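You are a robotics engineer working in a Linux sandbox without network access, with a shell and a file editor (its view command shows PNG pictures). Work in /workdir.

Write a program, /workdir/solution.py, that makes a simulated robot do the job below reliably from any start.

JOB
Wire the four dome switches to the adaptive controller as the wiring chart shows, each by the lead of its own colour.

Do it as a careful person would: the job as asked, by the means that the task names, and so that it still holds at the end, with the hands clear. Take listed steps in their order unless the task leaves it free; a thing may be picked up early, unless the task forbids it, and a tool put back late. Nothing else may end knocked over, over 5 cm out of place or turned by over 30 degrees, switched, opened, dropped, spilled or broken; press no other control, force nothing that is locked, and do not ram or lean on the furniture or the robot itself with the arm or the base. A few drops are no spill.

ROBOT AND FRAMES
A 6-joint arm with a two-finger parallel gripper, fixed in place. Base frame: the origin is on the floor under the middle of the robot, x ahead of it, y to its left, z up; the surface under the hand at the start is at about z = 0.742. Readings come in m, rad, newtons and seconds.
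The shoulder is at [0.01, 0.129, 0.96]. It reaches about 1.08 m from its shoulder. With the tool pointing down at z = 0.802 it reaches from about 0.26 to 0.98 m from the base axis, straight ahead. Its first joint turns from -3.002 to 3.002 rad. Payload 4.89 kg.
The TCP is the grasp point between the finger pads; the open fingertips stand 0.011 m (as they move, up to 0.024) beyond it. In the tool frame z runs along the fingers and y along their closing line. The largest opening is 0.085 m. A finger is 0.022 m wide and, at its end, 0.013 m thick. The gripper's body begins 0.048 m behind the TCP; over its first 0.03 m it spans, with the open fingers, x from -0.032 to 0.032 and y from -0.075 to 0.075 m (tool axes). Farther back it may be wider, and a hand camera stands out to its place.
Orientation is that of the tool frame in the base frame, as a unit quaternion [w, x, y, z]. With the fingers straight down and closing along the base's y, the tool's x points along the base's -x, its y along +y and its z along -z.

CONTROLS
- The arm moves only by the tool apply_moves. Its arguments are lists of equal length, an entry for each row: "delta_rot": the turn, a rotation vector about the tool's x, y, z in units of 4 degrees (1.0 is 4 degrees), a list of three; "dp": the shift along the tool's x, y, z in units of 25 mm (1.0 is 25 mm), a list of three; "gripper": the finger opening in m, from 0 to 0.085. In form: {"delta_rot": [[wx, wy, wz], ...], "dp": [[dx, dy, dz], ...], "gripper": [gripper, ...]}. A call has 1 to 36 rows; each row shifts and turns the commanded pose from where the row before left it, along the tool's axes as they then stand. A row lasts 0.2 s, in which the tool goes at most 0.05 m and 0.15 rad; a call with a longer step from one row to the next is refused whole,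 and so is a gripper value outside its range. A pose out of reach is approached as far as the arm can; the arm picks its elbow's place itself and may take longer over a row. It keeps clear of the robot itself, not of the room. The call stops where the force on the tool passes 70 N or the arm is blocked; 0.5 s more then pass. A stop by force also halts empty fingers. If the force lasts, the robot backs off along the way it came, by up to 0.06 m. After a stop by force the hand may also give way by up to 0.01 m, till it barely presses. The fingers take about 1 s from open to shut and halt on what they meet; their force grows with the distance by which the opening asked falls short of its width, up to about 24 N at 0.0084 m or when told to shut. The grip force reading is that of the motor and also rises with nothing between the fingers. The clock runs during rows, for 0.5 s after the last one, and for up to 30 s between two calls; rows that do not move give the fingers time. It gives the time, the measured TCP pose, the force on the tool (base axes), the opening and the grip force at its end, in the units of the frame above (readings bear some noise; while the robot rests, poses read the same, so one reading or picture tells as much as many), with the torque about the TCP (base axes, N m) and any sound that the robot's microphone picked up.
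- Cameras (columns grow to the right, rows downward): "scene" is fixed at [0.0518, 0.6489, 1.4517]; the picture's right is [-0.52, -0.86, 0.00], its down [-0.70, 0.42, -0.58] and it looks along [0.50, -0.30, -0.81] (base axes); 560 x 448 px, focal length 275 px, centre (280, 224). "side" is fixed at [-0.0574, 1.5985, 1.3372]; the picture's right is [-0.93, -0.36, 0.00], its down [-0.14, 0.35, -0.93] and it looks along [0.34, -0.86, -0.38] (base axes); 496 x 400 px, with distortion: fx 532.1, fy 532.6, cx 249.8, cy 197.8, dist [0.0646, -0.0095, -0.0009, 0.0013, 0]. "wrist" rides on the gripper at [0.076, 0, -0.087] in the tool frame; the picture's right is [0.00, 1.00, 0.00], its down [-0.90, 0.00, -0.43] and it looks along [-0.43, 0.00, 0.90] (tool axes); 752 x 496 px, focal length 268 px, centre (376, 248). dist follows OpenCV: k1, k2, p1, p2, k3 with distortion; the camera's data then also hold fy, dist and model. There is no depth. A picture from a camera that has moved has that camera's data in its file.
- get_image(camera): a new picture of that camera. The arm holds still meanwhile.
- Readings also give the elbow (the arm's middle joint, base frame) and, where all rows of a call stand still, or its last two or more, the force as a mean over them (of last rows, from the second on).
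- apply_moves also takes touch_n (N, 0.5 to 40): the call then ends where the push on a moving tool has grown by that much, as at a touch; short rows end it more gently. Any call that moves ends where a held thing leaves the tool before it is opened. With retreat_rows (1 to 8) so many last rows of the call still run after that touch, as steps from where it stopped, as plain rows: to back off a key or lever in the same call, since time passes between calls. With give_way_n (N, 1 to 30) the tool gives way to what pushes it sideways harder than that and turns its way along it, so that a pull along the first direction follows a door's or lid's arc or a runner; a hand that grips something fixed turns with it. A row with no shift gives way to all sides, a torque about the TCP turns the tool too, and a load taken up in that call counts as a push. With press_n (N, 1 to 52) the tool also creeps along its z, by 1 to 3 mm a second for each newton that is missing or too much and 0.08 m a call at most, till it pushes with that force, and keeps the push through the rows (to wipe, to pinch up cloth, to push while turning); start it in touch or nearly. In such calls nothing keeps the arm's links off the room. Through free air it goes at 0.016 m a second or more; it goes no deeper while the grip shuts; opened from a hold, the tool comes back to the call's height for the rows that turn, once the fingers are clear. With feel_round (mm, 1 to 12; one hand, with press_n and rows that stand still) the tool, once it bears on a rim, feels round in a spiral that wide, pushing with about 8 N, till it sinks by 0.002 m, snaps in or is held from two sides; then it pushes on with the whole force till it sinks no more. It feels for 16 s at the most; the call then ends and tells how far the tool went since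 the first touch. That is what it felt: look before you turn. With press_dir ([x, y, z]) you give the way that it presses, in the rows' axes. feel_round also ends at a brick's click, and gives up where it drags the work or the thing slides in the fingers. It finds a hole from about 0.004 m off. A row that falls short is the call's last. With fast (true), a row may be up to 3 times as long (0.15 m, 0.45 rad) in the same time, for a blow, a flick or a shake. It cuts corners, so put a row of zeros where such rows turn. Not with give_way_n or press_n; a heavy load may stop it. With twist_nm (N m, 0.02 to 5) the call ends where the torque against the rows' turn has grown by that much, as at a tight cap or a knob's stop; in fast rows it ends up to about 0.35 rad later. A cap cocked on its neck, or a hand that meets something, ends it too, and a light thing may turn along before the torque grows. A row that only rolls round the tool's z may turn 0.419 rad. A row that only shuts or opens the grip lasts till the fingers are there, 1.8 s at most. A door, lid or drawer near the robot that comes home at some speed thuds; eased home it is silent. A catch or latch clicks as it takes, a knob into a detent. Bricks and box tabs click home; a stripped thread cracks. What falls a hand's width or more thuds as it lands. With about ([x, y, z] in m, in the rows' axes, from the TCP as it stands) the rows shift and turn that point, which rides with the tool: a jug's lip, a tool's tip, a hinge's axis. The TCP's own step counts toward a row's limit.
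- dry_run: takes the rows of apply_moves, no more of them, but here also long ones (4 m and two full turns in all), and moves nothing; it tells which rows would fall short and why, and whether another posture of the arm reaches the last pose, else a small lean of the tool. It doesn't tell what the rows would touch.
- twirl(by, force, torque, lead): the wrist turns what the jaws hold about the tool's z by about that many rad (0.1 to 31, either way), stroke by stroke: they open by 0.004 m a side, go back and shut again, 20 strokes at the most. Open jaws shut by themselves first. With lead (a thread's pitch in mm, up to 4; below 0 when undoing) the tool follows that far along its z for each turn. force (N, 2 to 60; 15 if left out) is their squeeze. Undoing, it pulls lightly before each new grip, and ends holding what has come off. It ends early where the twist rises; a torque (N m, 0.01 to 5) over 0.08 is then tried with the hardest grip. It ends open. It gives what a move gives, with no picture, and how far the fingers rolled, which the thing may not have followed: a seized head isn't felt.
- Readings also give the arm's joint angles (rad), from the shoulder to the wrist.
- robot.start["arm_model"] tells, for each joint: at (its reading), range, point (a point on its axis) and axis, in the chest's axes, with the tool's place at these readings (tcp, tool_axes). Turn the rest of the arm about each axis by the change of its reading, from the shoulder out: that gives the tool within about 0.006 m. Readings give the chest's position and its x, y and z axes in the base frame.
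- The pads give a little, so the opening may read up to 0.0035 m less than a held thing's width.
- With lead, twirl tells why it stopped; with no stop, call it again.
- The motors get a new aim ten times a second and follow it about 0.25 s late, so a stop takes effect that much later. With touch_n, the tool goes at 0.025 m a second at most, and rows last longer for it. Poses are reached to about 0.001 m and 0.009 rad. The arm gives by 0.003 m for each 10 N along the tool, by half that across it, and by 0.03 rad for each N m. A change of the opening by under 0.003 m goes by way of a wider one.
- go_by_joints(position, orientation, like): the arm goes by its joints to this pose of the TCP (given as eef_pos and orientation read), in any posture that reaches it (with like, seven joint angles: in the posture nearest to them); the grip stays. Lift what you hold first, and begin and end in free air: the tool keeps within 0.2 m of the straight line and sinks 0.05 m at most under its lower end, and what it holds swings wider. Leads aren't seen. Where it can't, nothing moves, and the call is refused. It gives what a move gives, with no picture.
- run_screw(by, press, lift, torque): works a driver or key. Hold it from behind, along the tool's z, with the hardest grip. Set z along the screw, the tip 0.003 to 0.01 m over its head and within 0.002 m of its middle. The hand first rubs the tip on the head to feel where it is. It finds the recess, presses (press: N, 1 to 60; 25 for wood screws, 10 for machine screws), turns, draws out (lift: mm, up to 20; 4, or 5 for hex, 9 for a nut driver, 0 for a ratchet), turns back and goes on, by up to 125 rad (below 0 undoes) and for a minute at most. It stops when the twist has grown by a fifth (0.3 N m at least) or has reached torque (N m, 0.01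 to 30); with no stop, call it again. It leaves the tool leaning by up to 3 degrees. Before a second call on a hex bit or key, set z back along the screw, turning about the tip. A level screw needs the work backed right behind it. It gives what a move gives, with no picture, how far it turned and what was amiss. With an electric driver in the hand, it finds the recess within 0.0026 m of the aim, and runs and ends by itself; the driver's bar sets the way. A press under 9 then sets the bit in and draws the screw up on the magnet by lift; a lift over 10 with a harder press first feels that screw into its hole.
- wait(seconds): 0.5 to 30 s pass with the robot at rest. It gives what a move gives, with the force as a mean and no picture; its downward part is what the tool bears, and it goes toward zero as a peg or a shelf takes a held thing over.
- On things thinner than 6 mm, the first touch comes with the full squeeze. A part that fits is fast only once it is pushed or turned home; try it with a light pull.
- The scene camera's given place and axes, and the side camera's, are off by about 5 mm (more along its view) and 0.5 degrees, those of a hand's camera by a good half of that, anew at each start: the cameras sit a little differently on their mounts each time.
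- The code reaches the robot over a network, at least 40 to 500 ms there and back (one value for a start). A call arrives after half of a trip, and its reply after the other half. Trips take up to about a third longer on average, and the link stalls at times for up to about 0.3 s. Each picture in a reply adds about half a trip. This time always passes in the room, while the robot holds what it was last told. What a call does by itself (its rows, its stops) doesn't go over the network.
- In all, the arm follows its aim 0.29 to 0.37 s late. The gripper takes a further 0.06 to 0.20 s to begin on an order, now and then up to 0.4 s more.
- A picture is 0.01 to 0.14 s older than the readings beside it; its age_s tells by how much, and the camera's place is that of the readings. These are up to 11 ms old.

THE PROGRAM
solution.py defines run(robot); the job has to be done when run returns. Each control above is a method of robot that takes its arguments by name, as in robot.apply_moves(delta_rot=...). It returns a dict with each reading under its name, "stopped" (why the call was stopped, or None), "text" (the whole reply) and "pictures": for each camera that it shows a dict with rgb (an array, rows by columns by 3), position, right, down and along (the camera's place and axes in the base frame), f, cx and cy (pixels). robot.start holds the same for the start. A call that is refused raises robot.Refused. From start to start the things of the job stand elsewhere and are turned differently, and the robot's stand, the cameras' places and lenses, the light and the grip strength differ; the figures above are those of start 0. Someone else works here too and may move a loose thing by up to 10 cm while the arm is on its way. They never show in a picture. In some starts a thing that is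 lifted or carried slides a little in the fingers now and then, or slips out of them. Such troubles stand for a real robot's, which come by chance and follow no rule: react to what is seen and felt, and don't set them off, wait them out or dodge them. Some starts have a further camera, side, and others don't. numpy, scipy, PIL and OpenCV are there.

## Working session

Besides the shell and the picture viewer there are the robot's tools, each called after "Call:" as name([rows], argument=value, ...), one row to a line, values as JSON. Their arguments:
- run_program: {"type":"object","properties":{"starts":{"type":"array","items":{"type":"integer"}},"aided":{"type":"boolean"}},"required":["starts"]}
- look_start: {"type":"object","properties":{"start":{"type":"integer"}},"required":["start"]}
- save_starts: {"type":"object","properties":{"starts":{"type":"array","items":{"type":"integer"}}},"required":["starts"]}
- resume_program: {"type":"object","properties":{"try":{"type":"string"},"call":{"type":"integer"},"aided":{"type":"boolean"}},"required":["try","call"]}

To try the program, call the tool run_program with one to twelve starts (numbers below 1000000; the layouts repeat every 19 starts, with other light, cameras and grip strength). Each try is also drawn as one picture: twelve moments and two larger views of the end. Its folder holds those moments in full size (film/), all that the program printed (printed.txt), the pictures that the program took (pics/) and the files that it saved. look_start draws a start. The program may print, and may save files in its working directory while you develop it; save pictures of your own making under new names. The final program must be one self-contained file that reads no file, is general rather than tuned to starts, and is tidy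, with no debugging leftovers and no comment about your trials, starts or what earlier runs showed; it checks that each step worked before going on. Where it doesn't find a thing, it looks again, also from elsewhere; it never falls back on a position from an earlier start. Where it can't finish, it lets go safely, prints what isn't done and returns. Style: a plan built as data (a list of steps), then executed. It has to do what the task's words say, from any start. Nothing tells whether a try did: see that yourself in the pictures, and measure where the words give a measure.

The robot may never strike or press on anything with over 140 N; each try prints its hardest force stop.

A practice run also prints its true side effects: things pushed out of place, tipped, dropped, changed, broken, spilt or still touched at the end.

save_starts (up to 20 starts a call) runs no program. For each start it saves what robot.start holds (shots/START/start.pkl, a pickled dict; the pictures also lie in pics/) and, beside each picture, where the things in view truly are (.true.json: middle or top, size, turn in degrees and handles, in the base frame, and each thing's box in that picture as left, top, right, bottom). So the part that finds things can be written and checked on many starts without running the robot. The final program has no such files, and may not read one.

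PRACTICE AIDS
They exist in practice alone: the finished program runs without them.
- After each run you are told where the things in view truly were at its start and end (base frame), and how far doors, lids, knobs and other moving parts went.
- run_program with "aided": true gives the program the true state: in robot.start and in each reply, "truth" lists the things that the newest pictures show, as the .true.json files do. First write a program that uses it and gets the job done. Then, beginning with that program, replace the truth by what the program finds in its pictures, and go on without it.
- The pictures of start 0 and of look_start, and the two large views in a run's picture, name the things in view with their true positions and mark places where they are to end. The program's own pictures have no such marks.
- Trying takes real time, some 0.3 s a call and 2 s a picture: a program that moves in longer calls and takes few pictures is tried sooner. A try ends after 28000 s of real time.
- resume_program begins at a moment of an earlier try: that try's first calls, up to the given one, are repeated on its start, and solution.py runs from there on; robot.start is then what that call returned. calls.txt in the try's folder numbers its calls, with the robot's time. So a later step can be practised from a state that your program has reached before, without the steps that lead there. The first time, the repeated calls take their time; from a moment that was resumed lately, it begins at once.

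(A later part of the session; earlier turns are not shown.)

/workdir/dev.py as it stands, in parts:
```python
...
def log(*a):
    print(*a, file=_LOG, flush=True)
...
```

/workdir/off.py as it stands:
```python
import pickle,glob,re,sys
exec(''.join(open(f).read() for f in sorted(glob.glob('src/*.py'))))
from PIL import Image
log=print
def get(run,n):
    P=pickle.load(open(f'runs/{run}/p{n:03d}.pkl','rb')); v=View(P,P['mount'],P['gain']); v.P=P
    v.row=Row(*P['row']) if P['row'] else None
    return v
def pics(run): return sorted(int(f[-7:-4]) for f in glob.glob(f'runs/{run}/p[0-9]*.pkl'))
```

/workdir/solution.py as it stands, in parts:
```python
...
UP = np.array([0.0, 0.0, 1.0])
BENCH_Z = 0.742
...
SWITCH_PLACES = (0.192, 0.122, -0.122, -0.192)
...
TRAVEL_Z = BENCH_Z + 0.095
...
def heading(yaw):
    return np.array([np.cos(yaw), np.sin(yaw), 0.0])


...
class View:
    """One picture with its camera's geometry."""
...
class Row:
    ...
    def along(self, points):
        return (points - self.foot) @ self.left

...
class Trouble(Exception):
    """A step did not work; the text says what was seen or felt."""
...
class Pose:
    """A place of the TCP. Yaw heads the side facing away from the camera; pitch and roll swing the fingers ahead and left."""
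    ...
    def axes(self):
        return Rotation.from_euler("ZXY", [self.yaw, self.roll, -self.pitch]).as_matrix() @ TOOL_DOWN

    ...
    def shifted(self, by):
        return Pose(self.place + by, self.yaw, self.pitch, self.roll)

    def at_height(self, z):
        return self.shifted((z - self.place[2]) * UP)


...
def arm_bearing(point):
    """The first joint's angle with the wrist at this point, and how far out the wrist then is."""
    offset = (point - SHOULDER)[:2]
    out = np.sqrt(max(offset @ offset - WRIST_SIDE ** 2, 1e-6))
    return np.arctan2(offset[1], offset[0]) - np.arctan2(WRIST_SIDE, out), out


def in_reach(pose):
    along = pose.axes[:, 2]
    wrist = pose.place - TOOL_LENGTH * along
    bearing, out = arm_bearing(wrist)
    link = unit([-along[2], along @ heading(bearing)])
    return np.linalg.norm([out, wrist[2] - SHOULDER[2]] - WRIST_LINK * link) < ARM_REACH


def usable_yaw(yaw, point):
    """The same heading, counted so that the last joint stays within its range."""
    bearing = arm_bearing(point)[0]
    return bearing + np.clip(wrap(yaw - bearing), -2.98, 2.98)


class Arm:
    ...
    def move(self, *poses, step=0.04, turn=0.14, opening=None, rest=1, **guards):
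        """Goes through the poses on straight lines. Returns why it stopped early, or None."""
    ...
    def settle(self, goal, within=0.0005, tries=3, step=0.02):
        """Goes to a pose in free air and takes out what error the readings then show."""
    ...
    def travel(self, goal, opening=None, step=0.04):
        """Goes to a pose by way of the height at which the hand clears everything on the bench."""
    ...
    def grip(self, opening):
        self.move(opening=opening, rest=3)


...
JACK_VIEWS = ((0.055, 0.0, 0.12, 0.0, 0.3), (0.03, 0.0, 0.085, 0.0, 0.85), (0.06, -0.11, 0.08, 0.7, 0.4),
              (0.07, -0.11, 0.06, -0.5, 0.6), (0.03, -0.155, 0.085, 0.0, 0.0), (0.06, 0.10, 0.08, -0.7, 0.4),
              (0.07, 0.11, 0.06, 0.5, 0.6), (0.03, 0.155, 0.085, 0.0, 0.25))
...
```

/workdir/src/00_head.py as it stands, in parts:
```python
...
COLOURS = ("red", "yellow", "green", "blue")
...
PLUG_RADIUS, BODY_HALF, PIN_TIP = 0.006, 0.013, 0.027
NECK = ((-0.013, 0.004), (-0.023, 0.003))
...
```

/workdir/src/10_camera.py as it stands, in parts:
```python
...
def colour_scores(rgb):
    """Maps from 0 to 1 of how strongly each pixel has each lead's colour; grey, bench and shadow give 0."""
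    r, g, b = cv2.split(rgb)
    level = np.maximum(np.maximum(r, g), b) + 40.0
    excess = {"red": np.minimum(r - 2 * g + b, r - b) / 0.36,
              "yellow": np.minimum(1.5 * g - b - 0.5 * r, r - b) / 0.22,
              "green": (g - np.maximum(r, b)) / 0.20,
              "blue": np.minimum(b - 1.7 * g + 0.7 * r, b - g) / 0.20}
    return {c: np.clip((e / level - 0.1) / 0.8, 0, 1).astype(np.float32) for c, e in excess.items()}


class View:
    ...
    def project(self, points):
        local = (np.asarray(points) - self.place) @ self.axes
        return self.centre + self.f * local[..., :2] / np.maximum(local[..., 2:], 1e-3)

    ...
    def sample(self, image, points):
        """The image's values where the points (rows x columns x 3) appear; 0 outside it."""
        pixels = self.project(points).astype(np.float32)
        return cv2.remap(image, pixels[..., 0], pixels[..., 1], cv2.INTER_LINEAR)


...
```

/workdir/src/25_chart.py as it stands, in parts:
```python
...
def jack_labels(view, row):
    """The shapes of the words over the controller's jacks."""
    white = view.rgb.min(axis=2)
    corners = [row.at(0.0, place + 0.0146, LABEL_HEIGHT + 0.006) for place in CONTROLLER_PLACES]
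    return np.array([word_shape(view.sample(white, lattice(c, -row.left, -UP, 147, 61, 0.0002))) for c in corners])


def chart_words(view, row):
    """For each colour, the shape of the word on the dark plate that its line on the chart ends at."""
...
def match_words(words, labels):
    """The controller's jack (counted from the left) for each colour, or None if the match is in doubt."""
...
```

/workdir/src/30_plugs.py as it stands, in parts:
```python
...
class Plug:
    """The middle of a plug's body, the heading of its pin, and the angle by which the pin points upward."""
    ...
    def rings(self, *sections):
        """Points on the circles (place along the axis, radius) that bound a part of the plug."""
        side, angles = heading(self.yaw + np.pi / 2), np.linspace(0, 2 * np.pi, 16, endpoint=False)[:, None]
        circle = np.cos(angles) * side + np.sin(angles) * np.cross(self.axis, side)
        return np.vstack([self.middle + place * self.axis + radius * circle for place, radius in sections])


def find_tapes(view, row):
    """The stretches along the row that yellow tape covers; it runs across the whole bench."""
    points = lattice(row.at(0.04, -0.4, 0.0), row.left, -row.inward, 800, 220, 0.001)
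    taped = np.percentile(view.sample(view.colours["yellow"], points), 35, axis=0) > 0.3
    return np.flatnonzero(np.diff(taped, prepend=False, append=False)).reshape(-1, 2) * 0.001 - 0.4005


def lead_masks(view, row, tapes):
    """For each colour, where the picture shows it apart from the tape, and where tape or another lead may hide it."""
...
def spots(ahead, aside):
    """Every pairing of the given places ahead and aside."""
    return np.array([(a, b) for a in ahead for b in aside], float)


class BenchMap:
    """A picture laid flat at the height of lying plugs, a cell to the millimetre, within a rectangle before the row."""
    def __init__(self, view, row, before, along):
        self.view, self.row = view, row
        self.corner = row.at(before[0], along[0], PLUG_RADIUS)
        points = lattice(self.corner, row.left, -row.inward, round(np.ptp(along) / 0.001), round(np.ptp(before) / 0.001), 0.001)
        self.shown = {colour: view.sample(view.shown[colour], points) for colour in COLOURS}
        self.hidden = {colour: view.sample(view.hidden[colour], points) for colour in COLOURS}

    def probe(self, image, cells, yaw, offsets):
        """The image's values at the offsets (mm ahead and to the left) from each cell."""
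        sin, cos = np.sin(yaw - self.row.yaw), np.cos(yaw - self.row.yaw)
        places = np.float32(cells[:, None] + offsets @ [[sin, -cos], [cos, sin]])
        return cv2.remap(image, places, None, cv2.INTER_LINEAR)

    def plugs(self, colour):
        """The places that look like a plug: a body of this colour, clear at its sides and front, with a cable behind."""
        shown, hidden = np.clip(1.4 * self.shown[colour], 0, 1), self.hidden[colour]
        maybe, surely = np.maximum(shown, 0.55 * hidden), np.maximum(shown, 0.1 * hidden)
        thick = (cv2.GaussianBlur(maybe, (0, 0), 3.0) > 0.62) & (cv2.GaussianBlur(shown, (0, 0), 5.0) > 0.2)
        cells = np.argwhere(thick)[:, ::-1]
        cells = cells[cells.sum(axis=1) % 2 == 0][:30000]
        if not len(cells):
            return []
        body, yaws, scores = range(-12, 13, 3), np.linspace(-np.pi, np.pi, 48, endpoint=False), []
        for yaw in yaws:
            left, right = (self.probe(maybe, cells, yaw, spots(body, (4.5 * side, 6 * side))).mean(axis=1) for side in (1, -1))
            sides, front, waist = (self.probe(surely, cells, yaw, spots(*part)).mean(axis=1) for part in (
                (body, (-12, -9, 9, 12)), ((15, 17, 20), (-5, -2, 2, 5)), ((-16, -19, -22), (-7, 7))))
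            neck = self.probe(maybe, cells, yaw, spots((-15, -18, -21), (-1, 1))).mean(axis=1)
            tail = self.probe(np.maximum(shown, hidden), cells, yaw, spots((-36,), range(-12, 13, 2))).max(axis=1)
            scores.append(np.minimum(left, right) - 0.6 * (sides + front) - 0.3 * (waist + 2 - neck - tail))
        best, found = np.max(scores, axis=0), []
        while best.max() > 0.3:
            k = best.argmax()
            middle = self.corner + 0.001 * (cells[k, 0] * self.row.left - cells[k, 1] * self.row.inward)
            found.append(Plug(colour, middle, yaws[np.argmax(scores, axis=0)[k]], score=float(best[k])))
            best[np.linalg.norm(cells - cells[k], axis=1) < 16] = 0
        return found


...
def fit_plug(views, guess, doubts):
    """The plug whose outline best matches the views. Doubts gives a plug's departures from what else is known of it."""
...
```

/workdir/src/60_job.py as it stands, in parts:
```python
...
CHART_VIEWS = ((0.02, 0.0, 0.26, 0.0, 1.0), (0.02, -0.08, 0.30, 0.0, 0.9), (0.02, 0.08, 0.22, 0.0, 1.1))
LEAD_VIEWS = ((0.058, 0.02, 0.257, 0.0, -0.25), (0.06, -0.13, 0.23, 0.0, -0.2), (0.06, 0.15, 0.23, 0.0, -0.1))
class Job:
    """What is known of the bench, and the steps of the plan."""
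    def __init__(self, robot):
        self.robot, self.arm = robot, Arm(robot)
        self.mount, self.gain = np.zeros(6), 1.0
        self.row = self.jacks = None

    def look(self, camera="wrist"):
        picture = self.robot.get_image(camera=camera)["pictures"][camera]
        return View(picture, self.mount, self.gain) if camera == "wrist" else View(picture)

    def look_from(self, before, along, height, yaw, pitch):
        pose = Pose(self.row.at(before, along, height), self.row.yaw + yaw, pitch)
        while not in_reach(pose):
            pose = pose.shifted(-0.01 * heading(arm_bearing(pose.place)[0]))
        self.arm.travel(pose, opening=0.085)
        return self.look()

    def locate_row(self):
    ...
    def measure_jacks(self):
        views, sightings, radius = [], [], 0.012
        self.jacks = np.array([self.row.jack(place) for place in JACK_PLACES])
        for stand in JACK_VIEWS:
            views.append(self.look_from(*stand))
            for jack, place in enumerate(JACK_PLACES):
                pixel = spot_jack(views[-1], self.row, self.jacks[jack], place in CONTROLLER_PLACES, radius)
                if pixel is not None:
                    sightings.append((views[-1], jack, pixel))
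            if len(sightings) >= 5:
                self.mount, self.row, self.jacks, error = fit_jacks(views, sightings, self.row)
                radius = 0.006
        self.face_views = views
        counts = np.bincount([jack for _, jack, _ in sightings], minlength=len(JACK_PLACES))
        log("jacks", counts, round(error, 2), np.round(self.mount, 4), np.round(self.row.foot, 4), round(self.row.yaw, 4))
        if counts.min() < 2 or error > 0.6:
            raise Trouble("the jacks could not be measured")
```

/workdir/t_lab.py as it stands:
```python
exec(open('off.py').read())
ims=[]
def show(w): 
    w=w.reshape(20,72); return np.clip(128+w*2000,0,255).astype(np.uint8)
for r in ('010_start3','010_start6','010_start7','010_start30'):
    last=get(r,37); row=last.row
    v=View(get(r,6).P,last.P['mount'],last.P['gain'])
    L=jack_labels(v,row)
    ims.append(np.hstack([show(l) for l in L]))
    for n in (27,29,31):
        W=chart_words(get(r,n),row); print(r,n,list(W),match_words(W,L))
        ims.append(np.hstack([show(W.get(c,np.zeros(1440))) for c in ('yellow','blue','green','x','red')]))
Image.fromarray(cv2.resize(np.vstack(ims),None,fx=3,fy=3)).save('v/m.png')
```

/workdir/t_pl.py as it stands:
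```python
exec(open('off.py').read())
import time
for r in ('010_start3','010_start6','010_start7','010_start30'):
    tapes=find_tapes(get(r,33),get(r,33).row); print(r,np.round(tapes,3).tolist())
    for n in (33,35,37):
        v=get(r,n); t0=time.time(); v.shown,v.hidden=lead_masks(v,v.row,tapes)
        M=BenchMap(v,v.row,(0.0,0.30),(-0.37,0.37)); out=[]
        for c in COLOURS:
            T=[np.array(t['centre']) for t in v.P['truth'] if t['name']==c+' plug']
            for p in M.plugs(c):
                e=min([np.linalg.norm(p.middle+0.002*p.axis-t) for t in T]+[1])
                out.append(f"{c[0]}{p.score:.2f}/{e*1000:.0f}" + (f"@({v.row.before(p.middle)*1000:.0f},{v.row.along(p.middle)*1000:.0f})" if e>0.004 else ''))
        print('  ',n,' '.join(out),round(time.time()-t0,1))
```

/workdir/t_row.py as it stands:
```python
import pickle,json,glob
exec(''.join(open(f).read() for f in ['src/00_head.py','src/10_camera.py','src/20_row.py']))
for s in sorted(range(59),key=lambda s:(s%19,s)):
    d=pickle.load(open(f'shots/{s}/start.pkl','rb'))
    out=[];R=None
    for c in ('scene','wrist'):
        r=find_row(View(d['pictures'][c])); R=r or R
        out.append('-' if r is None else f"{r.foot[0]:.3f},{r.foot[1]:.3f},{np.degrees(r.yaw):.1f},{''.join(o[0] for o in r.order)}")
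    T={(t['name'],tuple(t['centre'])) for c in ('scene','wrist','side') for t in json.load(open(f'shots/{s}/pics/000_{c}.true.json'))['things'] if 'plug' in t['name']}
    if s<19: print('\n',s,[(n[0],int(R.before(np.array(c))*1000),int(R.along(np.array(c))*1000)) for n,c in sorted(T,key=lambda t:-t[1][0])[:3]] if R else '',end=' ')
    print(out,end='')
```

```bash
cd /workdir && python3 - <<'E'
s=open('src/10_camera.py').read()
s=s.replace("""    return {c: np.clip((e / level - 0.1) / 0.8, 0, 1).astype(np.float32) for c, e in excess.items()}
""","""    scores = {}
    for colour in COLOURS:
        strength = excess[colour] / level
        nearby = np.maximum(cv2.dilate(cv2.blur(strength, (2, 2)), np.ones((7, 7), np.uint8)), 0.75)
        scores[colour] = np.clip((strength / nearby - 0.2) / 0.5, 0, 1)
    return scores
""")
open('src/10_camera.py','w').write(s)
s=open('src/30_plugs.py').read()
s=s.replace("shown, hidden = np.clip(1.4 * self.shown[colour], 0, 1), self.hidden[colour]","shown, hidden = self.shown[colour], self.hidden[colour]")
s=s.replace("(4.5 * side, 6 * side)","(3.5 * side, 5 * side)")
s=s.replace("(body, (-12, -9, 9, 12)), ((15, 17, 20), (-5, -2, 2, 5)), ((-16, -19, -22), (-7, 7))","(body, (-12, -9, 9, 12)), ((14.5, 16, 19), (-5, -2, 2, 5)), ((-15, -18, -21), (-6, 6))")
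s=s.replace("scores.append(np.minimum(left, right) - 0.6 * (sides + front) - 0.3 * (waist + 2 - neck - tail))","scores.append((np.minimum(left, right) - 0.8 * sides - 0.6 * front - 0.3 * (waist + 1 - neck)) * (tail > 0.3))")
s=s.replace("""        self.shown = {colour: view.sample(view.shown[colour], points) for colour in COLOURS}
""","""        self.shown = {colour: view.sample(view.shown[colour], points) for colour in COLOURS}
""")
open('src/30_plugs.py','w').write(s)
E
sed -i 's/(0.0,0.30),(-0.37,0.37)/(-0.02,0.32),(-0.40,0.40)/' t_pl.py; python3 t_pl.py; python3 t_row.py | tail -3; python3 t_lab.py | grep -c None
```

```text
010_start3 [[-0.266, -0.254], [0.254, 0.264]]
   33 r0.85/3 r0.81/2 y0.79/3 y0.67/4 y0.40/116@(182,-330) y0.36/149@(213,-331) g0.89/2 g0.82/2 g0.36/253@(11,313) b0.82/3 b0.80/2 b0.63/234@(238,-358) b0.54/208@(234,-334) b0.43/114@(76,110) b0.36/133@(76,94) b0.33/173@(153,-331) 1.3
   35 r0.87/2 r0.84/3 y0.79/3 y0.67/3 y0.42/25@(81,89) g0.94/2 g0.85/4 g0.42/289@(-7,347) g0.35/254@(7,309) b0.86/1 b0.72/5@(33,221) b0.52/209@(236,-334) b0.44/229@(239,-351) b0.41/131@(77,97) b0.35/174@(152,-332) 0.9
   37 r0.89/3 r0.87/2 y0.85/2 y0.70/7@(75,-281) y0.36/28@(80,86) g0.91/2 g0.89/2 g0.32/251@(13,313) b0.85/2 b0.78/4 b0.44/114@(76,110) b0.38/135@(76,92) 0.5
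010_start6 [[-0.268, -0.255], [0.254, 0.264]]
   33 r0.86/1 r0.81/3 y0.86/1 y0.71/5@(113,-275) g0.87/1 g0.85/4@(196,-262) g0.38/271@(12,312) b0.86/3 b0.83/2 b0.64/273@(235,-335) b0.53/295@(239,-359) b0.36/140@(40,92) b0.35/216@(153,-333) 0.6
   35 r0.86/1 r0.77/4 y0.75/3 y0.63/3 y0.33/45@(37,65) g0.92/3 g0.83/3 g0.34/267@(14,308) g0.32/313@(-3,353) b0.90/1 b0.75/3 b0.46/264@(229,-329) b0.33/216@(153,-333) b0.32/291@(241,-349) b0.32/142@(40,90) 0.5
   37 r0.86/0 r0.85/3 y0.91/1 y0.57/3 g0.92/1 b0.79/6@(25,-161) b0.78/0 b0.33/141@(39,91) 0.3
010_start7 [[-0.266, -0.254], [0.254, 0.266]]
   33 r0.81/3 r0.78/2 y0.84/1 y0.74/4@(107,-207) y0.47/17@(108,-190) y0.42/80@(109,-127) y0.38/58@(109,-145) y0.36/119@(102,-84) g0.92/2 g0.82/3 g0.38/297@(11,313) b0.89/1 b0.81/4@(107,-279) b0.66/157@(239,-359) b0.55/137@(234,-332) b0.36/96@(109,-179) b0.33/148@(109,-127) b0.31/194@(103,-85) 0.9
   35 r0.84/5@(126,274) r0.84/2 y0.82/1 y0.82/5@(94,184) y0.43/21@(108,-186) y0.42/78@(109,-129) y0.37/58@(109,-145) y0.34/119@(102,-84) g0.92/2 g0.89/3 g0.44/335@(-7,347) g0.36/298@(7,311) b0.90/2 b0.81/3 b0.51/140@(237,-333) b0.33/194@(103,-85) b0.32/157@(239,-359) b0.31/148@(109,-127) b0.30/91@(110,-184) 0.7
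   37 r0.85/2 r0.78/2 r0.32/23@(55,-89) y0.92/1 y0.78/3 y0.44/17@(108,-190) y0.41/60@(109,-143) y0.38/84@(109,-123) y0.34/121@(102,-82) g0.92/0 b0.89/1 b0.76/6@(107,-281) b0.39/94@(109,-181) b0.34/152@(109,-123) b0.32/76@(113,-199) b0.31/138@(109,-141) b0.30/194@(103,-83) 0.6
010_start30 [[-0.266, -0.254], [0.254, 0.266]]
   33 r0.87/1 r0.81/3 y0.88/3 y0.57/3 y0.31/46@(52,76) g0.89/3 g0.87/1 g0.35/250@(12,312) b0.89/1 b0.88/5@(83,279) b0.63/327@(240,-358) b0.59/303@(235,-335) b0.38/253@(153,-331) b0.35/179@(57,101) b0.32/282@(7,-387) 1.1
   35 r0.92/1 r0.77/5@(166,246) y0.76/5@(51,123) y0.60/1 y0.33/23@(53,99) g0.90/1 g0.84/5@(210,160) g0.42/286@(-6,342) g0.34/250@(8,308) b0.94/1 b0.78/7@(83,281) b0.48/301@(236,-332) b0.38/182@(56,98) b0.32/327@(240,-358) b0.31/253@(152,-332) 0.9
   37 r0.85/2 r0.80/4 r0.33/17@(235,-123) y0.90/1 y0.68/5@(55,-271) g0.92/1 g0.35/13@(233,-213) b0.94/3 b0.81/4@(32,-110) b0.33/182@(56,98) 0.6
 16 [('y', 66, -204), ('y', 69, 183), ('b', 119, -215)] ['0.568,0.616,0.1,yrbg', '-']['0.573,0.624,-0.1,yrbg', '-']['0.573,0.628,-0.3,yrbg', '-']
 17 [('b', 35, -125), ('b', 73, 260), ('y', 88, 149)] ['0.540,0.575,0.2,yrbg', '0.527,0.577,-0.2,yrbg']['0.512,0.572,0.3,yrbg', '-']['0.533,0.571,0.2,yrbg', '-']
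 18 [('y', 44, 188), ('b', 57, -271), ('y', 106, -190)] ['0.479,0.592,-0.2,yrbg', '0.477,0.579,-0.1,yrbg']['0.484,0.572,0.4,yrbg', '-']['0.468,0.577,0.3,yrbg', '-']0
```

```bash
cd /workdir && python3 - <<'E'
s=open('src/30_plugs.py').read()
s=s.replace("tail = self.probe(np.maximum(shown, hidden), cells, yaw, spots((-36,), range(-12, 13, 2))).max(axis=1)","tail = self.probe(shown, cells, yaw, spots((-44, -52, -60), range(-24, 25, 2))).max(axis=1)")
s=s.replace("* (tail > 0.3))","* (tail > 0.5))").replace("while best.max() > 0.3:","while best.max() > 0.4:")
open('src/30_plugs.py','w').write(s)

s=open('src/60_job.py').read()
s=s.replace("""        self.row = self.jacks = None
""","""        self.row = self.jacks = self.tapes = self.face_view = self.wiring = None
""")
s=s.replace("""        return View(picture, self.mount, self.gain) if camera == "wrist" else View(picture)
""","""        view = View(picture, self.mount, self.gain) if camera == "wrist" else View(picture)
        if self.tapes is not None:
            view.shown, view.hidden = lead_masks(view, self.row, self.tapes)
        return view
""")
s=s.replace("        self.face_views = views\n","        self.face_view = views[1]\n")
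s+='''
    def read_chart(self):
        for stand in CHART_VIEWS:
            match = match_words(chart_words(self.look_from(*stand), self.row), jack_labels(self.face_view, self.row))
            if match is not None:
                self.wiring = {colour: (self.row.order.index(colour), len(SWITCH_PLACES) + match[colour]) for colour in COLOURS}
                return
        raise Trouble("the wiring chart could not be read")

    def locate_tapes(self):
        self.tapes = find_tapes(self.look_from(*LEAD_VIEWS[0]), self.row)
'''
open('src/60_job.py','w').write(s)
E
python3 t_pl.py | cut -c1-220
cat > try1.py <<'E'
def lying(plug):
    return [(plug.middle[2] - BENCH_Z - PLUG_RADIUS) / 0.01, plug.pitch / 0.3]
def run(robot):
    j=Job(robot); j.locate_row(); j.measure_jacks(); j.read_chart(); j.locate_tapes(); log(j.wiring, j.tapes)
    M=BenchMap(j.look(), j.row, (-0.02,0.32),(-0.40,0.40))
    for c in COLOURS:
        for p in M.plugs(c)[:2]:
            hover=Pose(p.middle+(TRAVEL_Z-p.middle[2])*UP, usable_yaw(p.yaw,p.middle))
            side=heading(p.yaw+np.pi/2); side*=-np.sign(side@p.middle)
            vs=[]
            for pose in (hover.shifted(0.09*side),hover):
                while not in_reach(pose): pose=pose.shifted(-0.01*heading(arm_bearing(pose.place)[0]))
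                j.arm.travel(pose,opening=0.085); vs.append(j.look())
            log("plug",c,j.robot.n,p.middle.round(4).tolist(),round(p.yaw,3),p.score)
E
cat src/*.py dev.py try1.py > solution.py
```

```text
010_start3 [[-0.266, -0.254], [0.254, 0.264]]
   33 r0.85/3 r0.81/2 y0.79/3 y0.67/4 g0.89/2 g0.82/2 b0.82/3 b0.80/2 b0.43/114@(76,110) 1.5
   35 r0.87/2 r0.84/3 y0.79/3 y0.67/3 g0.94/2 g0.85/4 g0.42/289@(-7,347) b0.86/1 b0.72/5@(33,221) b0.41/131@(77,97) 1.8
   37 r0.89/3 r0.87/2 y0.85/2 y0.70/7@(75,-281) g0.91/2 g0.89/2 b0.85/2 b0.78/4 b0.44/114@(76,110) 0.9
010_start6 [[-0.268, -0.255], [0.254, 0.264]]
   33 r0.86/1 r0.81/3 y0.86/1 y0.71/5@(113,-275) g0.87/1 g0.85/4@(196,-262) b0.86/3 b0.83/2 0.8
   35 r0.86/1 r0.77/4 y0.75/3 y0.63/3 g0.92/3 g0.83/3 b0.90/1 b0.75/3 0.8
   37 r0.86/0 r0.85/3 y0.91/1 y0.57/3 g0.92/1 b0.79/6@(25,-161) b0.78/0 0.6
010_start7 [[-0.266, -0.254], [0.254, 0.266]]
   33 r0.81/3 r0.78/2 y0.84/1 y0.74/4@(107,-207) y0.42/80@(109,-127) g0.92/2 g0.82/3 b0.89/1 b0.81/4@(107,-279) 1.0
   35 r0.84/5@(126,274) r0.84/2 y0.82/1 y0.82/5@(94,184) y0.42/78@(109,-129) g0.92/2 g0.89/3 g0.44/335@(-7,347) b0.90/2 b0.81/3 b0.51/153@(239,-353) 1.1
   37 r0.85/2 r0.78/2 y0.92/1 y0.78/3 y0.41/60@(109,-143) g0.92/0 b0.89/1 b0.76/6@(107,-281) 0.9
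010_start30 [[-0.266, -0.254], [0.254, 0.266]]
   33 r0.87/1 r0.81/3 y0.88/3 y0.57/3 g0.89/3 g0.87/1 b0.89/1 b0.88/5@(83,279) 0.9
   35 r0.92/1 r0.77/5@(166,246) y0.76/5@(51,123) y0.60/1 g0.90/1 g0.84/5@(210,160) g0.42/286@(-6,342) b0.94/1 b0.78/7@(83,281) 0.9
   37 r0.85/2 r0.80/4 y0.90/1 y0.68/5@(55,-271) g0.92/1 b0.94/3 b0.81/4@(32,-110) 0.6
```

Call:
run_program(starts=[7,12,8,1], aided=true)

```text
start 7: the program ran to its end; ended at 129 s after 62 calls; force stops 0; side effects: none; picture: runs/011_start7/film.png
truly, at the start (base frame, m): green lead middle [0.39, 0.503, 0.744]; green plug middle [0.383, 0.697, 0.748], turned -84.0 degrees; green plug middle [0.397, 0.309, 0.748], turned -91.0 degrees; red lead middle [0.535, 0.656, 0.744]; red plug middle [0.498, 0.846, 0.748], turned -84.0 degrees; red plug middle [0.573, 0.466, 0.748], turned -72.0 degrees; blue lead middle [0.523, 0.492, 0.747]; blue plug middle [0.557, 0.684, 0.748], turned -118.0 degrees; blue plug middle [0.517, 0.298, 0.748], turned 156.0 degrees; yellow lead middle [0.517, 0.564, 0.745]; yellow plug middle [0.529, 0.756, 0.748], turned -99.0 degrees; yellow plug middle [0.517, 0.37, 0.748], turned 43.0 degrees; trackball housing middle [0.495, 0.12, 0.762], turned -90.0 degrees; cross screw middle [0.622, 0.099, 0.758], turned 90.0 degrees; brass idler roller middle [0.65, 0.145, 0.76], turned -90.0 degrees; cross screw middle [0.622, 0.057, 0.758], turned 90.0 degrees
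truly, at the end (base frame, m): green lead middle [0.39, 0.503, 0.744]; green plug middle [0.383, 0.697, 0.748], turned -84.0 degrees; green plug middle [0.397, 0.309, 0.748], turned -91.0 degrees; red lead middle [0.535, 0.656, 0.744]; red plug middle [0.498, 0.846, 0.748], turned -84.0 degrees; red plug middle [0.573, 0.466, 0.748], turned -72.0 degrees; blue lead middle [0.523, 0.492, 0.747]; blue plug middle [0.557, 0.684, 0.748], turned -118.0 degrees; blue plug middle [0.517, 0.298, 0.748], turned 156.0 degrees; yellow lead middle [0.517, 0.564, 0.745]; yellow plug middle [0.529, 0.756, 0.748], turned -99.0 degrees; yellow plug middle [0.517, 0.37, 0.748], turned 43.0 degrees; blue screwdriver middle [0.485, 0.24, 0.757], turned 0.0 degrees; encoder roller middle [0.656, 0.247, 0.76], turned -90.0 degrees; encoder roller middle [0.656, 0.196, 0.76], turned -90.0 degrees; trackball housing middle [0.495, 0.12, 0.762], turned -90.0 degrees

start 12: the program ran to its end; ended at 116 s after 62 calls; force stops 0; side effects: none; picture: runs/011_start12/film.png
truly, at the start (base frame, m): green lead middle [0.325, 0.708, 0.744]; green plug middle [0.339, 0.901, 0.748], turned -90.0 degrees; green plug middle [0.311, 0.514, 0.748], turned -97.0 degrees; red lead middle [0.391, 0.7, 0.744]; red plug middle [0.405, 0.894, 0.748], turned -104.0 degrees; red plug middle [0.377, 0.507, 0.748], turned -89.0 degrees; blue lead middle [0.467, 0.55, 0.745]; blue plug middle [0.473, 0.738, 0.748], turned -99.0 degrees; blue plug middle [0.474, 0.359, 0.748], turned -94.0 degrees; yellow lead middle [0.468, 0.63, 0.746]; yellow plug middle [0.45, 0.82, 0.748], turned -134.0 degrees; yellow plug middle [0.481, 0.44, 0.75], turned -21.0 degrees
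truly, at the end (base frame, m): green lead middle [0.325, 0.708, 0.744]; green plug middle [0.339, 0.901, 0.748], turned -90.0 degrees; green plug middle [0.311, 0.514, 0.748], turned -97.0 degrees; red lead middle [0.391, 0.7, 0.744]; red plug middle [0.405, 0.894, 0.748], turned -104.0 degrees; red plug middle [0.377, 0.507, 0.748], turned -89.0 degrees; blue lead middle [0.467, 0.55, 0.745]; blue plug middle [0.473, 0.738, 0.748], turned -99.0 degrees; blue plug middle [0.474, 0.359, 0.748], turned -94.0 degrees; yellow lead middle [0.468, 0.63, 0.746]; yellow plug middle [0.45, 0.82, 0.748], turned -134.0 degrees; yellow plug middle [0.481, 0.44, 0.75], turned -21.0 degrees; encoder roller middle [0.556, 0.297, 0.76], turned -90.0 degrees; blue screwdriver middle [0.385, 0.29, 0.757], turned 0.0 degrees; encoder roller middle [0.556, 0.246, 0.76], turned -90.0 degrees; brass idler roller middle [0.55, 0.195, 0.76], turned -90.0 degrees

start 8: the program ran to its end; ended at 117 s after 62 calls; force stops 0; side effects: none; picture: runs/011_start8/film.png
truly, at the start (base frame, m): green lead middle [0.313, 0.6, 0.744]; green plug middle [0.308, 0.794, 0.748], turned -84.0 degrees; green plug middle [0.317, 0.406, 0.748], turned -91.0 degrees; red lead middle [0.443, 0.49, 0.745]; red plug middle [0.484, 0.675, 0.749], turned 161.0 degrees; red plug middle [0.408, 0.301, 0.748], turned -54.0 degrees; blue lead middle [0.392, 0.61, 0.744]; blue plug middle [0.383, 0.804, 0.748], turned -99.0 degrees; blue plug middle [0.401, 0.417, 0.748], turned -73.0 degrees; yellow lead middle [0.466, 0.631, 0.745]; yellow plug middle [0.495, 0.82, 0.748], turned -155.0 degrees; yellow plug middle [0.431, 0.444, 0.748], turned -94.0 degrees; blue screwdriver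 middle [0.385, 0.24, 0.757], turned 0.0 degrees; encoder roller middle [0.556, 0.247, 0.76], turned -90.0 degrees; encoder roller middle [0.556, 0.196, 0.76], turned -90.0 degrees; brass idler roller middle [0.55, 0.145, 0.76], turned -90.0 degrees
truly, at the end (base frame, m): green lead middle [0.313, 0.6, 0.744]; green plug middle [0.308, 0.794, 0.748], turned -84.0 degrees; green plug middle [0.317, 0.406, 0.748], turned -91.0 degrees; red lead middle [0.443, 0.49, 0.745]; red plug middle [0.484, 0.675, 0.749], turned 161.0 degrees; red plug middle [0.408, 0.301, 0.748], turned -54.0 degrees; blue lead middle [0.392, 0.61, 0.744]; blue plug middle [0.383, 0.804, 0.748], turned -99.0 degrees; blue plug middle [0.401, 0.417, 0.748], turned -73.0 degrees; yellow lead middle [0.466, 0.631, 0.745]; yellow plug middle [0.495, 0.82, 0.748], turned -155.0 degrees; yellow plug middle [0.431, 0.444, 0.748], turned -94.0 degrees; green arcade button middle [0.514, 0.891, 0.759], turned 90.0 degrees; white arcade button middle [0.514, 0.953, 0.759], turned 90.0 degrees; white arcade button middle [0.577, 0.891, 0.759], turned 90.0 degrees; yellow arcade button middle [0.577, 0.953, 0.759], turned 90.0 degrees

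start 1: the program ran to its end; ended at 115 s after 62 calls; force stops 0; side effects: none; picture: runs/011_start1/film.png
truly, at the start (base frame, m): green lead middle [0.358, 0.574, 0.744]; green plug middle [0.358, 0.768, 0.748], turned -85.0 degrees; green plug middle [0.359, 0.38, 0.748], turned -92.0 degrees; red lead middle [0.441, 0.541, 0.744]; red plug middle [0.403, 0.73, 0.748], turned -100.0 degrees; red plug middle [0.479, 0.352, 0.748], turned -87.0 degrees; blue lead middle [0.432, 0.6, 0.745]; blue plug middle [0.457, 0.793, 0.748], turned -87.0 degrees; blue plug middle [0.394, 0.41, 0.748], turned 176.0 degrees; yellow lead middle [0.529, 0.724, 0.744]; yellow plug middle [0.523, 0.918, 0.748], turned -112.0 degrees; yellow plug middle [0.534, 0.53, 0.748], turned -65.0 degrees; blue screwdriver middle [0.435, 0.29, 0.757], turned 0.0 degrees; encoder roller middle [0.606, 0.297, 0.76], turned -90.0 degrees; encoder roller middle [0.606, 0.246, 0.76], turned -90.0 degrees; trackball housing middle [0.445, 0.17, 0.762], turned -90.0 degrees
truly, at the end (base frame, m): green lead middle [0.358, 0.574, 0.744]; green plug middle [0.358, 0.768, 0.748], turned -85.0 degrees; green plug middle [0.359, 0.38, 0.748], turned -92.0 degrees; red lead middle [0.441, 0.541, 0.744]; red plug middle [0.403, 0.73, 0.748], turned -100.0 degrees; red plug middle [0.479, 0.352, 0.748], turned -87.0 degrees; blue lead middle [0.432, 0.6, 0.745]; blue plug middle [0.457, 0.793, 0.748], turned -87.0 degrees; blue plug middle [0.394, 0.41, 0.748], turned 176.0 degrees; yellow lead middle [0.529, 0.724, 0.744]; yellow plug middle [0.523, 0.918, 0.748], turned -112.0 degrees; yellow plug middle [0.534, 0.53, 0.748], turned -65.0 degrees; blue screwdriver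 middle [0.435, 0.29, 0.757], turned 0.0 degrees; encoder roller middle [0.606, 0.297, 0.76], turned -90.0 degrees; trackball housing middle [0.445, 0.17, 0.762], turned -90.0 degrees; encoder roller middle [0.606, 0.246, 0.76], turned -90.0 degrees
```

```bash
cd /workdir && cat >> off.py <<'E'
def getm(run,n):
    v=get(run,n); v.shown,v.hidden=lead_masks(v,v.row,v.P['tapes']); return v
def draw(v,plugs,half=45,sc=3,at=None):
    u=np.int32(v.project(plugs[0].middle) if at is None else at); im=np.pad(np.clip(v.rgb,0,255).astype(np.uint8),((200,200),(200,200),(0,0)))
    u=np.clip(u,-100,[850,590])
    im=cv2.resize(np.ascontiguousarray(im[u[1]-half+200:u[1]+half+200,u[0]-half+200:u[0]+half+200]),None,fx=sc,fy=sc,interpolation=cv2.INTER_CUBIC)
    for p in plugs:
        for part in (((-BODY_HALF,.006),(BODY_HALF,.006)),NECK,((BODY_HALF,.00175),(PIN_TIP,.00175))):
            q=(v.project(p.rings(*part))-u+half+0.5)*sc-0.5
            cv2.polylines(im,[np.int32(cv2.convexHull(np.float32(q))*16)],True,(255,0,255),1,cv2.LINE_AA,4)
    return im
def sheet(ims,cols,out='v/m.png'):
    ims=ims+[np.zeros_like(ims[0])]*(-len(ims)%cols)
    Image.fromarray(np.vstack([np.hstack(ims[i:i+cols]) for i in range(0,len(ims),cols)])).save(out)
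E
cat > t_fit.py <<'E'
exec(open('off.py').read())
import time,ast
def lying(plug): return [(plug.middle[2] - BENCH_Z - PLUG_RADIUS) / 0.01, plug.pitch / 0.3]
ims=[]
for r in ('011_start7','011_start12','011_start8','011_start1'):
    for l in open(f'runs/{r}/log.txt'):
        if l.startswith(('jacks','chart')): print(l.strip())
        if not l.startswith('plug'): continue
        m=re.match(r'plug (\w+) (\d+) (\[.*\]) (\S+)',l); c,n,mid,yaw=m[1],int(m[2]),np.array(ast.literal_eval(m[3])),float(m[4])
        vs=[getm(r,n-2),getm(r,n)]; t0=time.time()
        p=fit_plug(vs,Plug(c,mid,yaw),lying); t=time.time()-t0
        T=min([np.array(t['centre']) for v in vs for t in v.P['truth'] if t['name']==c+' plug'],key=lambda x:np.linalg.norm(x-mid))
        d=(p.middle+0.002*p.axis-T)*1000
        print(r,c[0],f"ax{d@heading(p.yaw):.1f} lat{d@heading(p.yaw+np.pi/2):.1f} z{(p.middle[2]-.748)*1000:.1f} yaw{p.yaw:.2f} pitch{p.pitch:.3f} sc{p.score:.2f}",p.extra.round(1),round(t,1))
        ims+= [draw(v,[p],40,2) for v in vs]
sheet(ims,8)
E
python3 t_fit.py
```

```text
jacks [5 5 5 5 7 8 8 8 7] 0.15 [-0.0012  0.0018  0.0006 -0.0034  0.0036  0.0049] [0.623  0.5751 0.7422] 0.0018
chart [4 0 2 1] [0.94 0.95 0.91 0.89] [ 0.08  0.18 -0.    0.23]
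011_start7 r ax-1.0 lat-0.9 z0.3 yaw-1.38 pitch0.039 sc0.98 [-0.2  0.9  0.1] 0.3
011_start7 r ax1.0 lat0.6 z0.3 yaw1.61 pitch-0.196 sc0.95 [-0.4  0.9  0.4] 0.2
011_start7 y ax-0.4 lat-0.1 z-0.1 yaw1.40 pitch-0.022 sc0.97 [0.1 0.7 0.1] 0.3
011_start7 y ax-1.7 lat-1.0 z1.2 yaw-1.55 pitch0.042 sc0.97 [0.1 0.6 0.2] 0.3
011_start7 g ax-0.6 lat0.5 z0.9 yaw1.60 pitch0.047 sc0.97 [-0.3  0.6 -0. ] 0.4
011_start7 g ax-1.2 lat-1.0 z0.5 yaw-1.53 pitch0.026 sc0.97 [-0.4  0.8  0.2] 0.4
011_start7 b ax-0.8 lat0.6 z0.3 yaw1.47 pitch0.038 sc0.97 [ 0.3  0.7 -0.1] 0.4
011_start7 b ax-0.3 lat-1.2 z0.6 yaw-1.67 pitch0.033 sc0.96 [-0.5  1.3  0.6] 0.3
jacks [5 5 5 5 7 8 8 8 7] 0.15 [ 0.0017 -0.0025 -0.0003 -0.0015 -0.0051  0.0019] [0.5246 0.6246 0.7419] 0.0018
chart [4 0 2 1] [0.98 0.98 0.98 0.97] [ 0.16  0.18 -0.02  0.21]
011_start12 r ax-0.6 lat1.0 z-0.1 yaw-1.63 pitch-0.028 sc0.96 [0.4 0.7 0.3] 0.4
011_start12 r ax-0.5 lat-0.8 z0.5 yaw1.45 pitch-0.105 sc0.91 [-0.1  0.7 -0. ] 0.4
011_start12 y ax-0.5 lat0.9 z2.2 yaw-1.43 pitch-0.094 sc0.86 [-0.1  1.2  0.6] 0.3
011_start12 y ax-0.9 lat-0.5 z0.3 yaw1.65 pitch0.045 sc0.96 [-0.1  0.7  0. ] 0.4
011_start12 g ax-0.8 lat1.1 z0.3 yaw-1.64 pitch0.037 sc0.94 [-0.3  0.7  0.1] 0.5
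011_start12 g ax0.0 lat-1.6 z-0.0 yaw1.47 pitch-0.027 sc0.90 [-0.2  0.7 -0.1] 0.5
011_start12 b ax-0.1 lat-1.0 z-0.2 yaw1.40 pitch-0.058 sc0.95 [0.3 0.8 0. ] 0.3
011_start12 b ax-0.1 lat1.1 z-0.0 yaw-1.51 pitch0.012 sc0.95 [ 0.4  0.5 -0.1] 0.4
jacks [5 5 5 5 7 7 8 7 7] 0.11 [ 0.0026 -0.0031  0.0077 -0.0039 -0.0004  0.0043] [0.5229 0.5746 0.7423] 0.0006
chart [4 0 2 1] [0.94 0.97 0.93 0.95] [ 0.14  0.21 -0.02  0.22]
011_start8 r ax-1.4 lat-0.1 z1.2 yaw1.23 pitch-0.026 sc0.96 [-0.1  1.4  0.9] 0.4
011_start8 r ax-0.6 lat-1.0 z1.1 yaw-1.77 pitch0.027 sc0.95 [-0.8  1.2  0.5] 0.4
011_start8 y ax-0.3 lat-0.8 z0.6 yaw-1.65 pitch0.020 sc0.88 [0.1 1.  0.2] 0.3
011_start8 y ax1.4 lat0.3 z-0.7 yaw1.40 pitch-0.026 sc1.00 [ 0.9  0.6 -0.2] 0.4
011_start8 g ax-0.1 lat-0.5 z0.7 yaw-1.55 pitch0.031 sc0.97 [-0.4  0.9  0.1] 0.4
011_start8 g ax-1.8 lat0.9 z0.6 yaw1.59 pitch0.025 sc0.96 [-0.2  0.8  0.1] 0.6
011_start8 b ax-0.8 lat-1.0 z1.7 yaw-1.52 pitch0.020 sc0.96 [-0.1  1.   0.2] 0.8
011_start8 b ax-1.0 lat1.3 z0.1 yaw1.62 pitch0.021 sc0.96 [0.  1.1 0.2] 0.3
jacks [5 5 5 5 7 8 8 7 7] 0.08 [ 0.0035  0.0006  0.0002 -0.0033  0.0019  0.003 ] [0.5733 0.6261 0.7425] 0.0008
chart [4 0 2 1] [0.98 0.98 0.97 0.97] [ 0.11  0.24 -0.04  0.21]
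011_start1 r ax-1.3 lat-0.7 z1.3 yaw-1.39 pitch0.035 sc0.95 [-0.6  1.   0.3] 0.3
011_start1 r ax-0.0 lat0.3 z0.5 yaw1.75 pitch0.052 sc0.95 [-0.1  0.8  0.2] 0.3
011_start1 y ax-1.3 lat-0.5 z1.3 yaw-1.54 pitch0.041 sc0.96 [0.1 0.9 0.2] 0.3
011_start1 y ax-0.0 lat0.6 z1.0 yaw1.44 pitch-0.145 sc0.83 [0.1 0.8 0.8] 0.3
011_start1 g ax0.7 lat0.9 z0.5 yaw1.57 pitch0.022 sc0.96 [-0.2  0.9  0.1] 0.4
011_start1 g ax-1.4 lat-0.3 z0.6 yaw-1.57 pitch0.037 sc0.96 [-0.3  0.9  0.1] 0.3
011_start1 b ax0.7 lat1.2 z0.7 yaw1.51 pitch0.016 sc0.96 [-0.1  1.   0.2] 0.4
011_start1 b ax-1.7 lat-0.3 z0.9 yaw-1.68 pitch0.020 sc0.96 [0.  1.  0.2] 0.4
```

View /workdir/v/m.png

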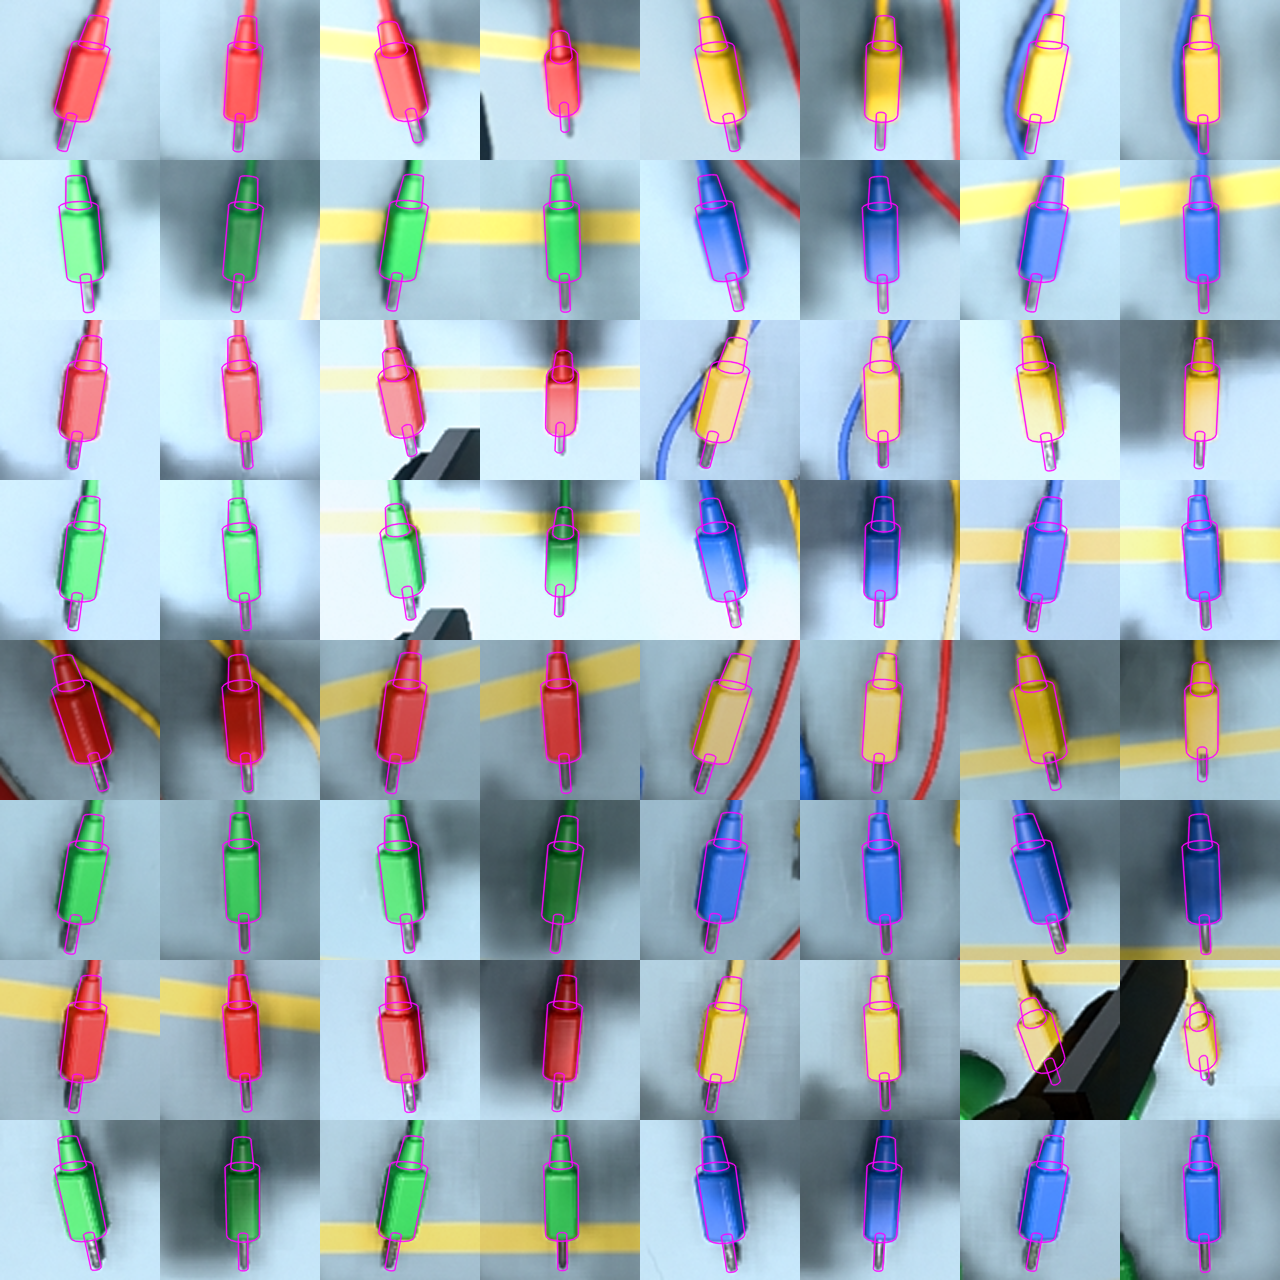

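```bash
cd /workdir && cat > try1.py <<'E'
def lying(plug):
    return [(plug.middle[2] - BENCH_Z - PLUG_RADIUS) / 0.01, plug.pitch / 0.3]
def run(robot):
    j=Job(robot); j.locate_row(); j.measure_jacks(); j.locate_tapes(); a=j.arm; row=j.row
    M=BenchMap(j.look(), j.row, (-0.02,0.32),(-0.40,0.40))
    for n,(jk,c) in enumerate(((8,"red"),(1,"red"))):
        if n: M=BenchMap(j.look_from(*LEAD_VIEWS[0]), j.row, (0.03,0.32),(-0.40,0.40))
        p=sorted(M.plugs(c)[:2-n],key=lambda p:row.along(p.middle))[0]
        hover=Pose(p.middle+(TRAVEL_Z-p.middle[2])*UP, usable_yaw(p.yaw,p.middle))
        side=heading(p.yaw+np.pi/2); side*=-np.sign(side@p.middle)
        vs=[]
        for pose in (hover.shifted(0.09*side),hover):
            while not in_reach(pose): pose=pose.shifted(-0.01*heading(arm_bearing(pose.place)[0]))
            j.arm.travel(pose,opening=0.085); vs.append(j.look())
        p=fit_plug(vs,p,lying); log("plug",p)
        g=Pose(p.middle,usable_yaw(p.yaw,p.middle)).at_height(BENCH_Z+0.025)
        a.move(g.shifted(0.03*UP),opening=0.024); a.settle(g.shifted(0.02*UP))
        a.move(g,step=0.005,touch_n=3); a.grip(0.0); j.look()
        off=a.pose.axes.T@(np.append(p.middle[:2],BENCH_Z+0.006)-a.pose.place); off[1]=0; log("off",off)
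        def at(before,dy=0,dz=0):
            q=Pose(np.zeros(3),row.yaw)
            return q.shifted(j.jacks[jk]-(before+PIN_TIP)*row.inward+dy*row.left+dz*UP-q.axes@off)
        a.travel(at(0.012),step=0.025); j.look()
        for dy,dz in ((0,0),(1,0),(-1,0),(0,1),(0,-1),(2,0),(-2,0),(0,2),(0,-2),(3,0),(-3,0),(0,3),(0,-3),(4,0),(0,4),(0,-4)):
            a.settle(at(0.004,dy/1e3,dz/1e3))
            e=a.pose.place-at(0.004).place
            st=a.move(at(-0.008,dy/1e3,dz/1e3),step=0.002,touch_n=6)
            log("TEST",dy,dz,"start err",(e[1:]*1e3).round(1),"depth",round((a.pose.place-at(0).place)@row.inward*1e3,1),((a.pose.place-at(0).place)[1:]*1e3).round(1),a.force.round(1),bool(st))
            if abs(dy+dz)>=3: j.look()
            a.move(a.aim.shifted(-(0.006+(a.aim.place-at(0).place)@row.inward)*row.inward),step=0.004)
        a.settle(at(0.004)); j.look()
        st=a.move(at(-0.022),step=0.002,touch_n=16); log("depth",round((a.pose.place-at(0).place)@row.inward*1e3,1)); j.look()
        a.move(a.aim.shifted(-0.002*row.inward),rest=3)
        a.grip(0.018); j.look(); a.move(a.aim.at_height(TRAVEL_Z),step=0.01); j.look()
    j.look_from(*LEAD_VIEWS[0]); j.look_from(*JACK_VIEWS[0])
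E
cat src/*.py dev.py try1.py > solution.py
```

```text
(no output)
```

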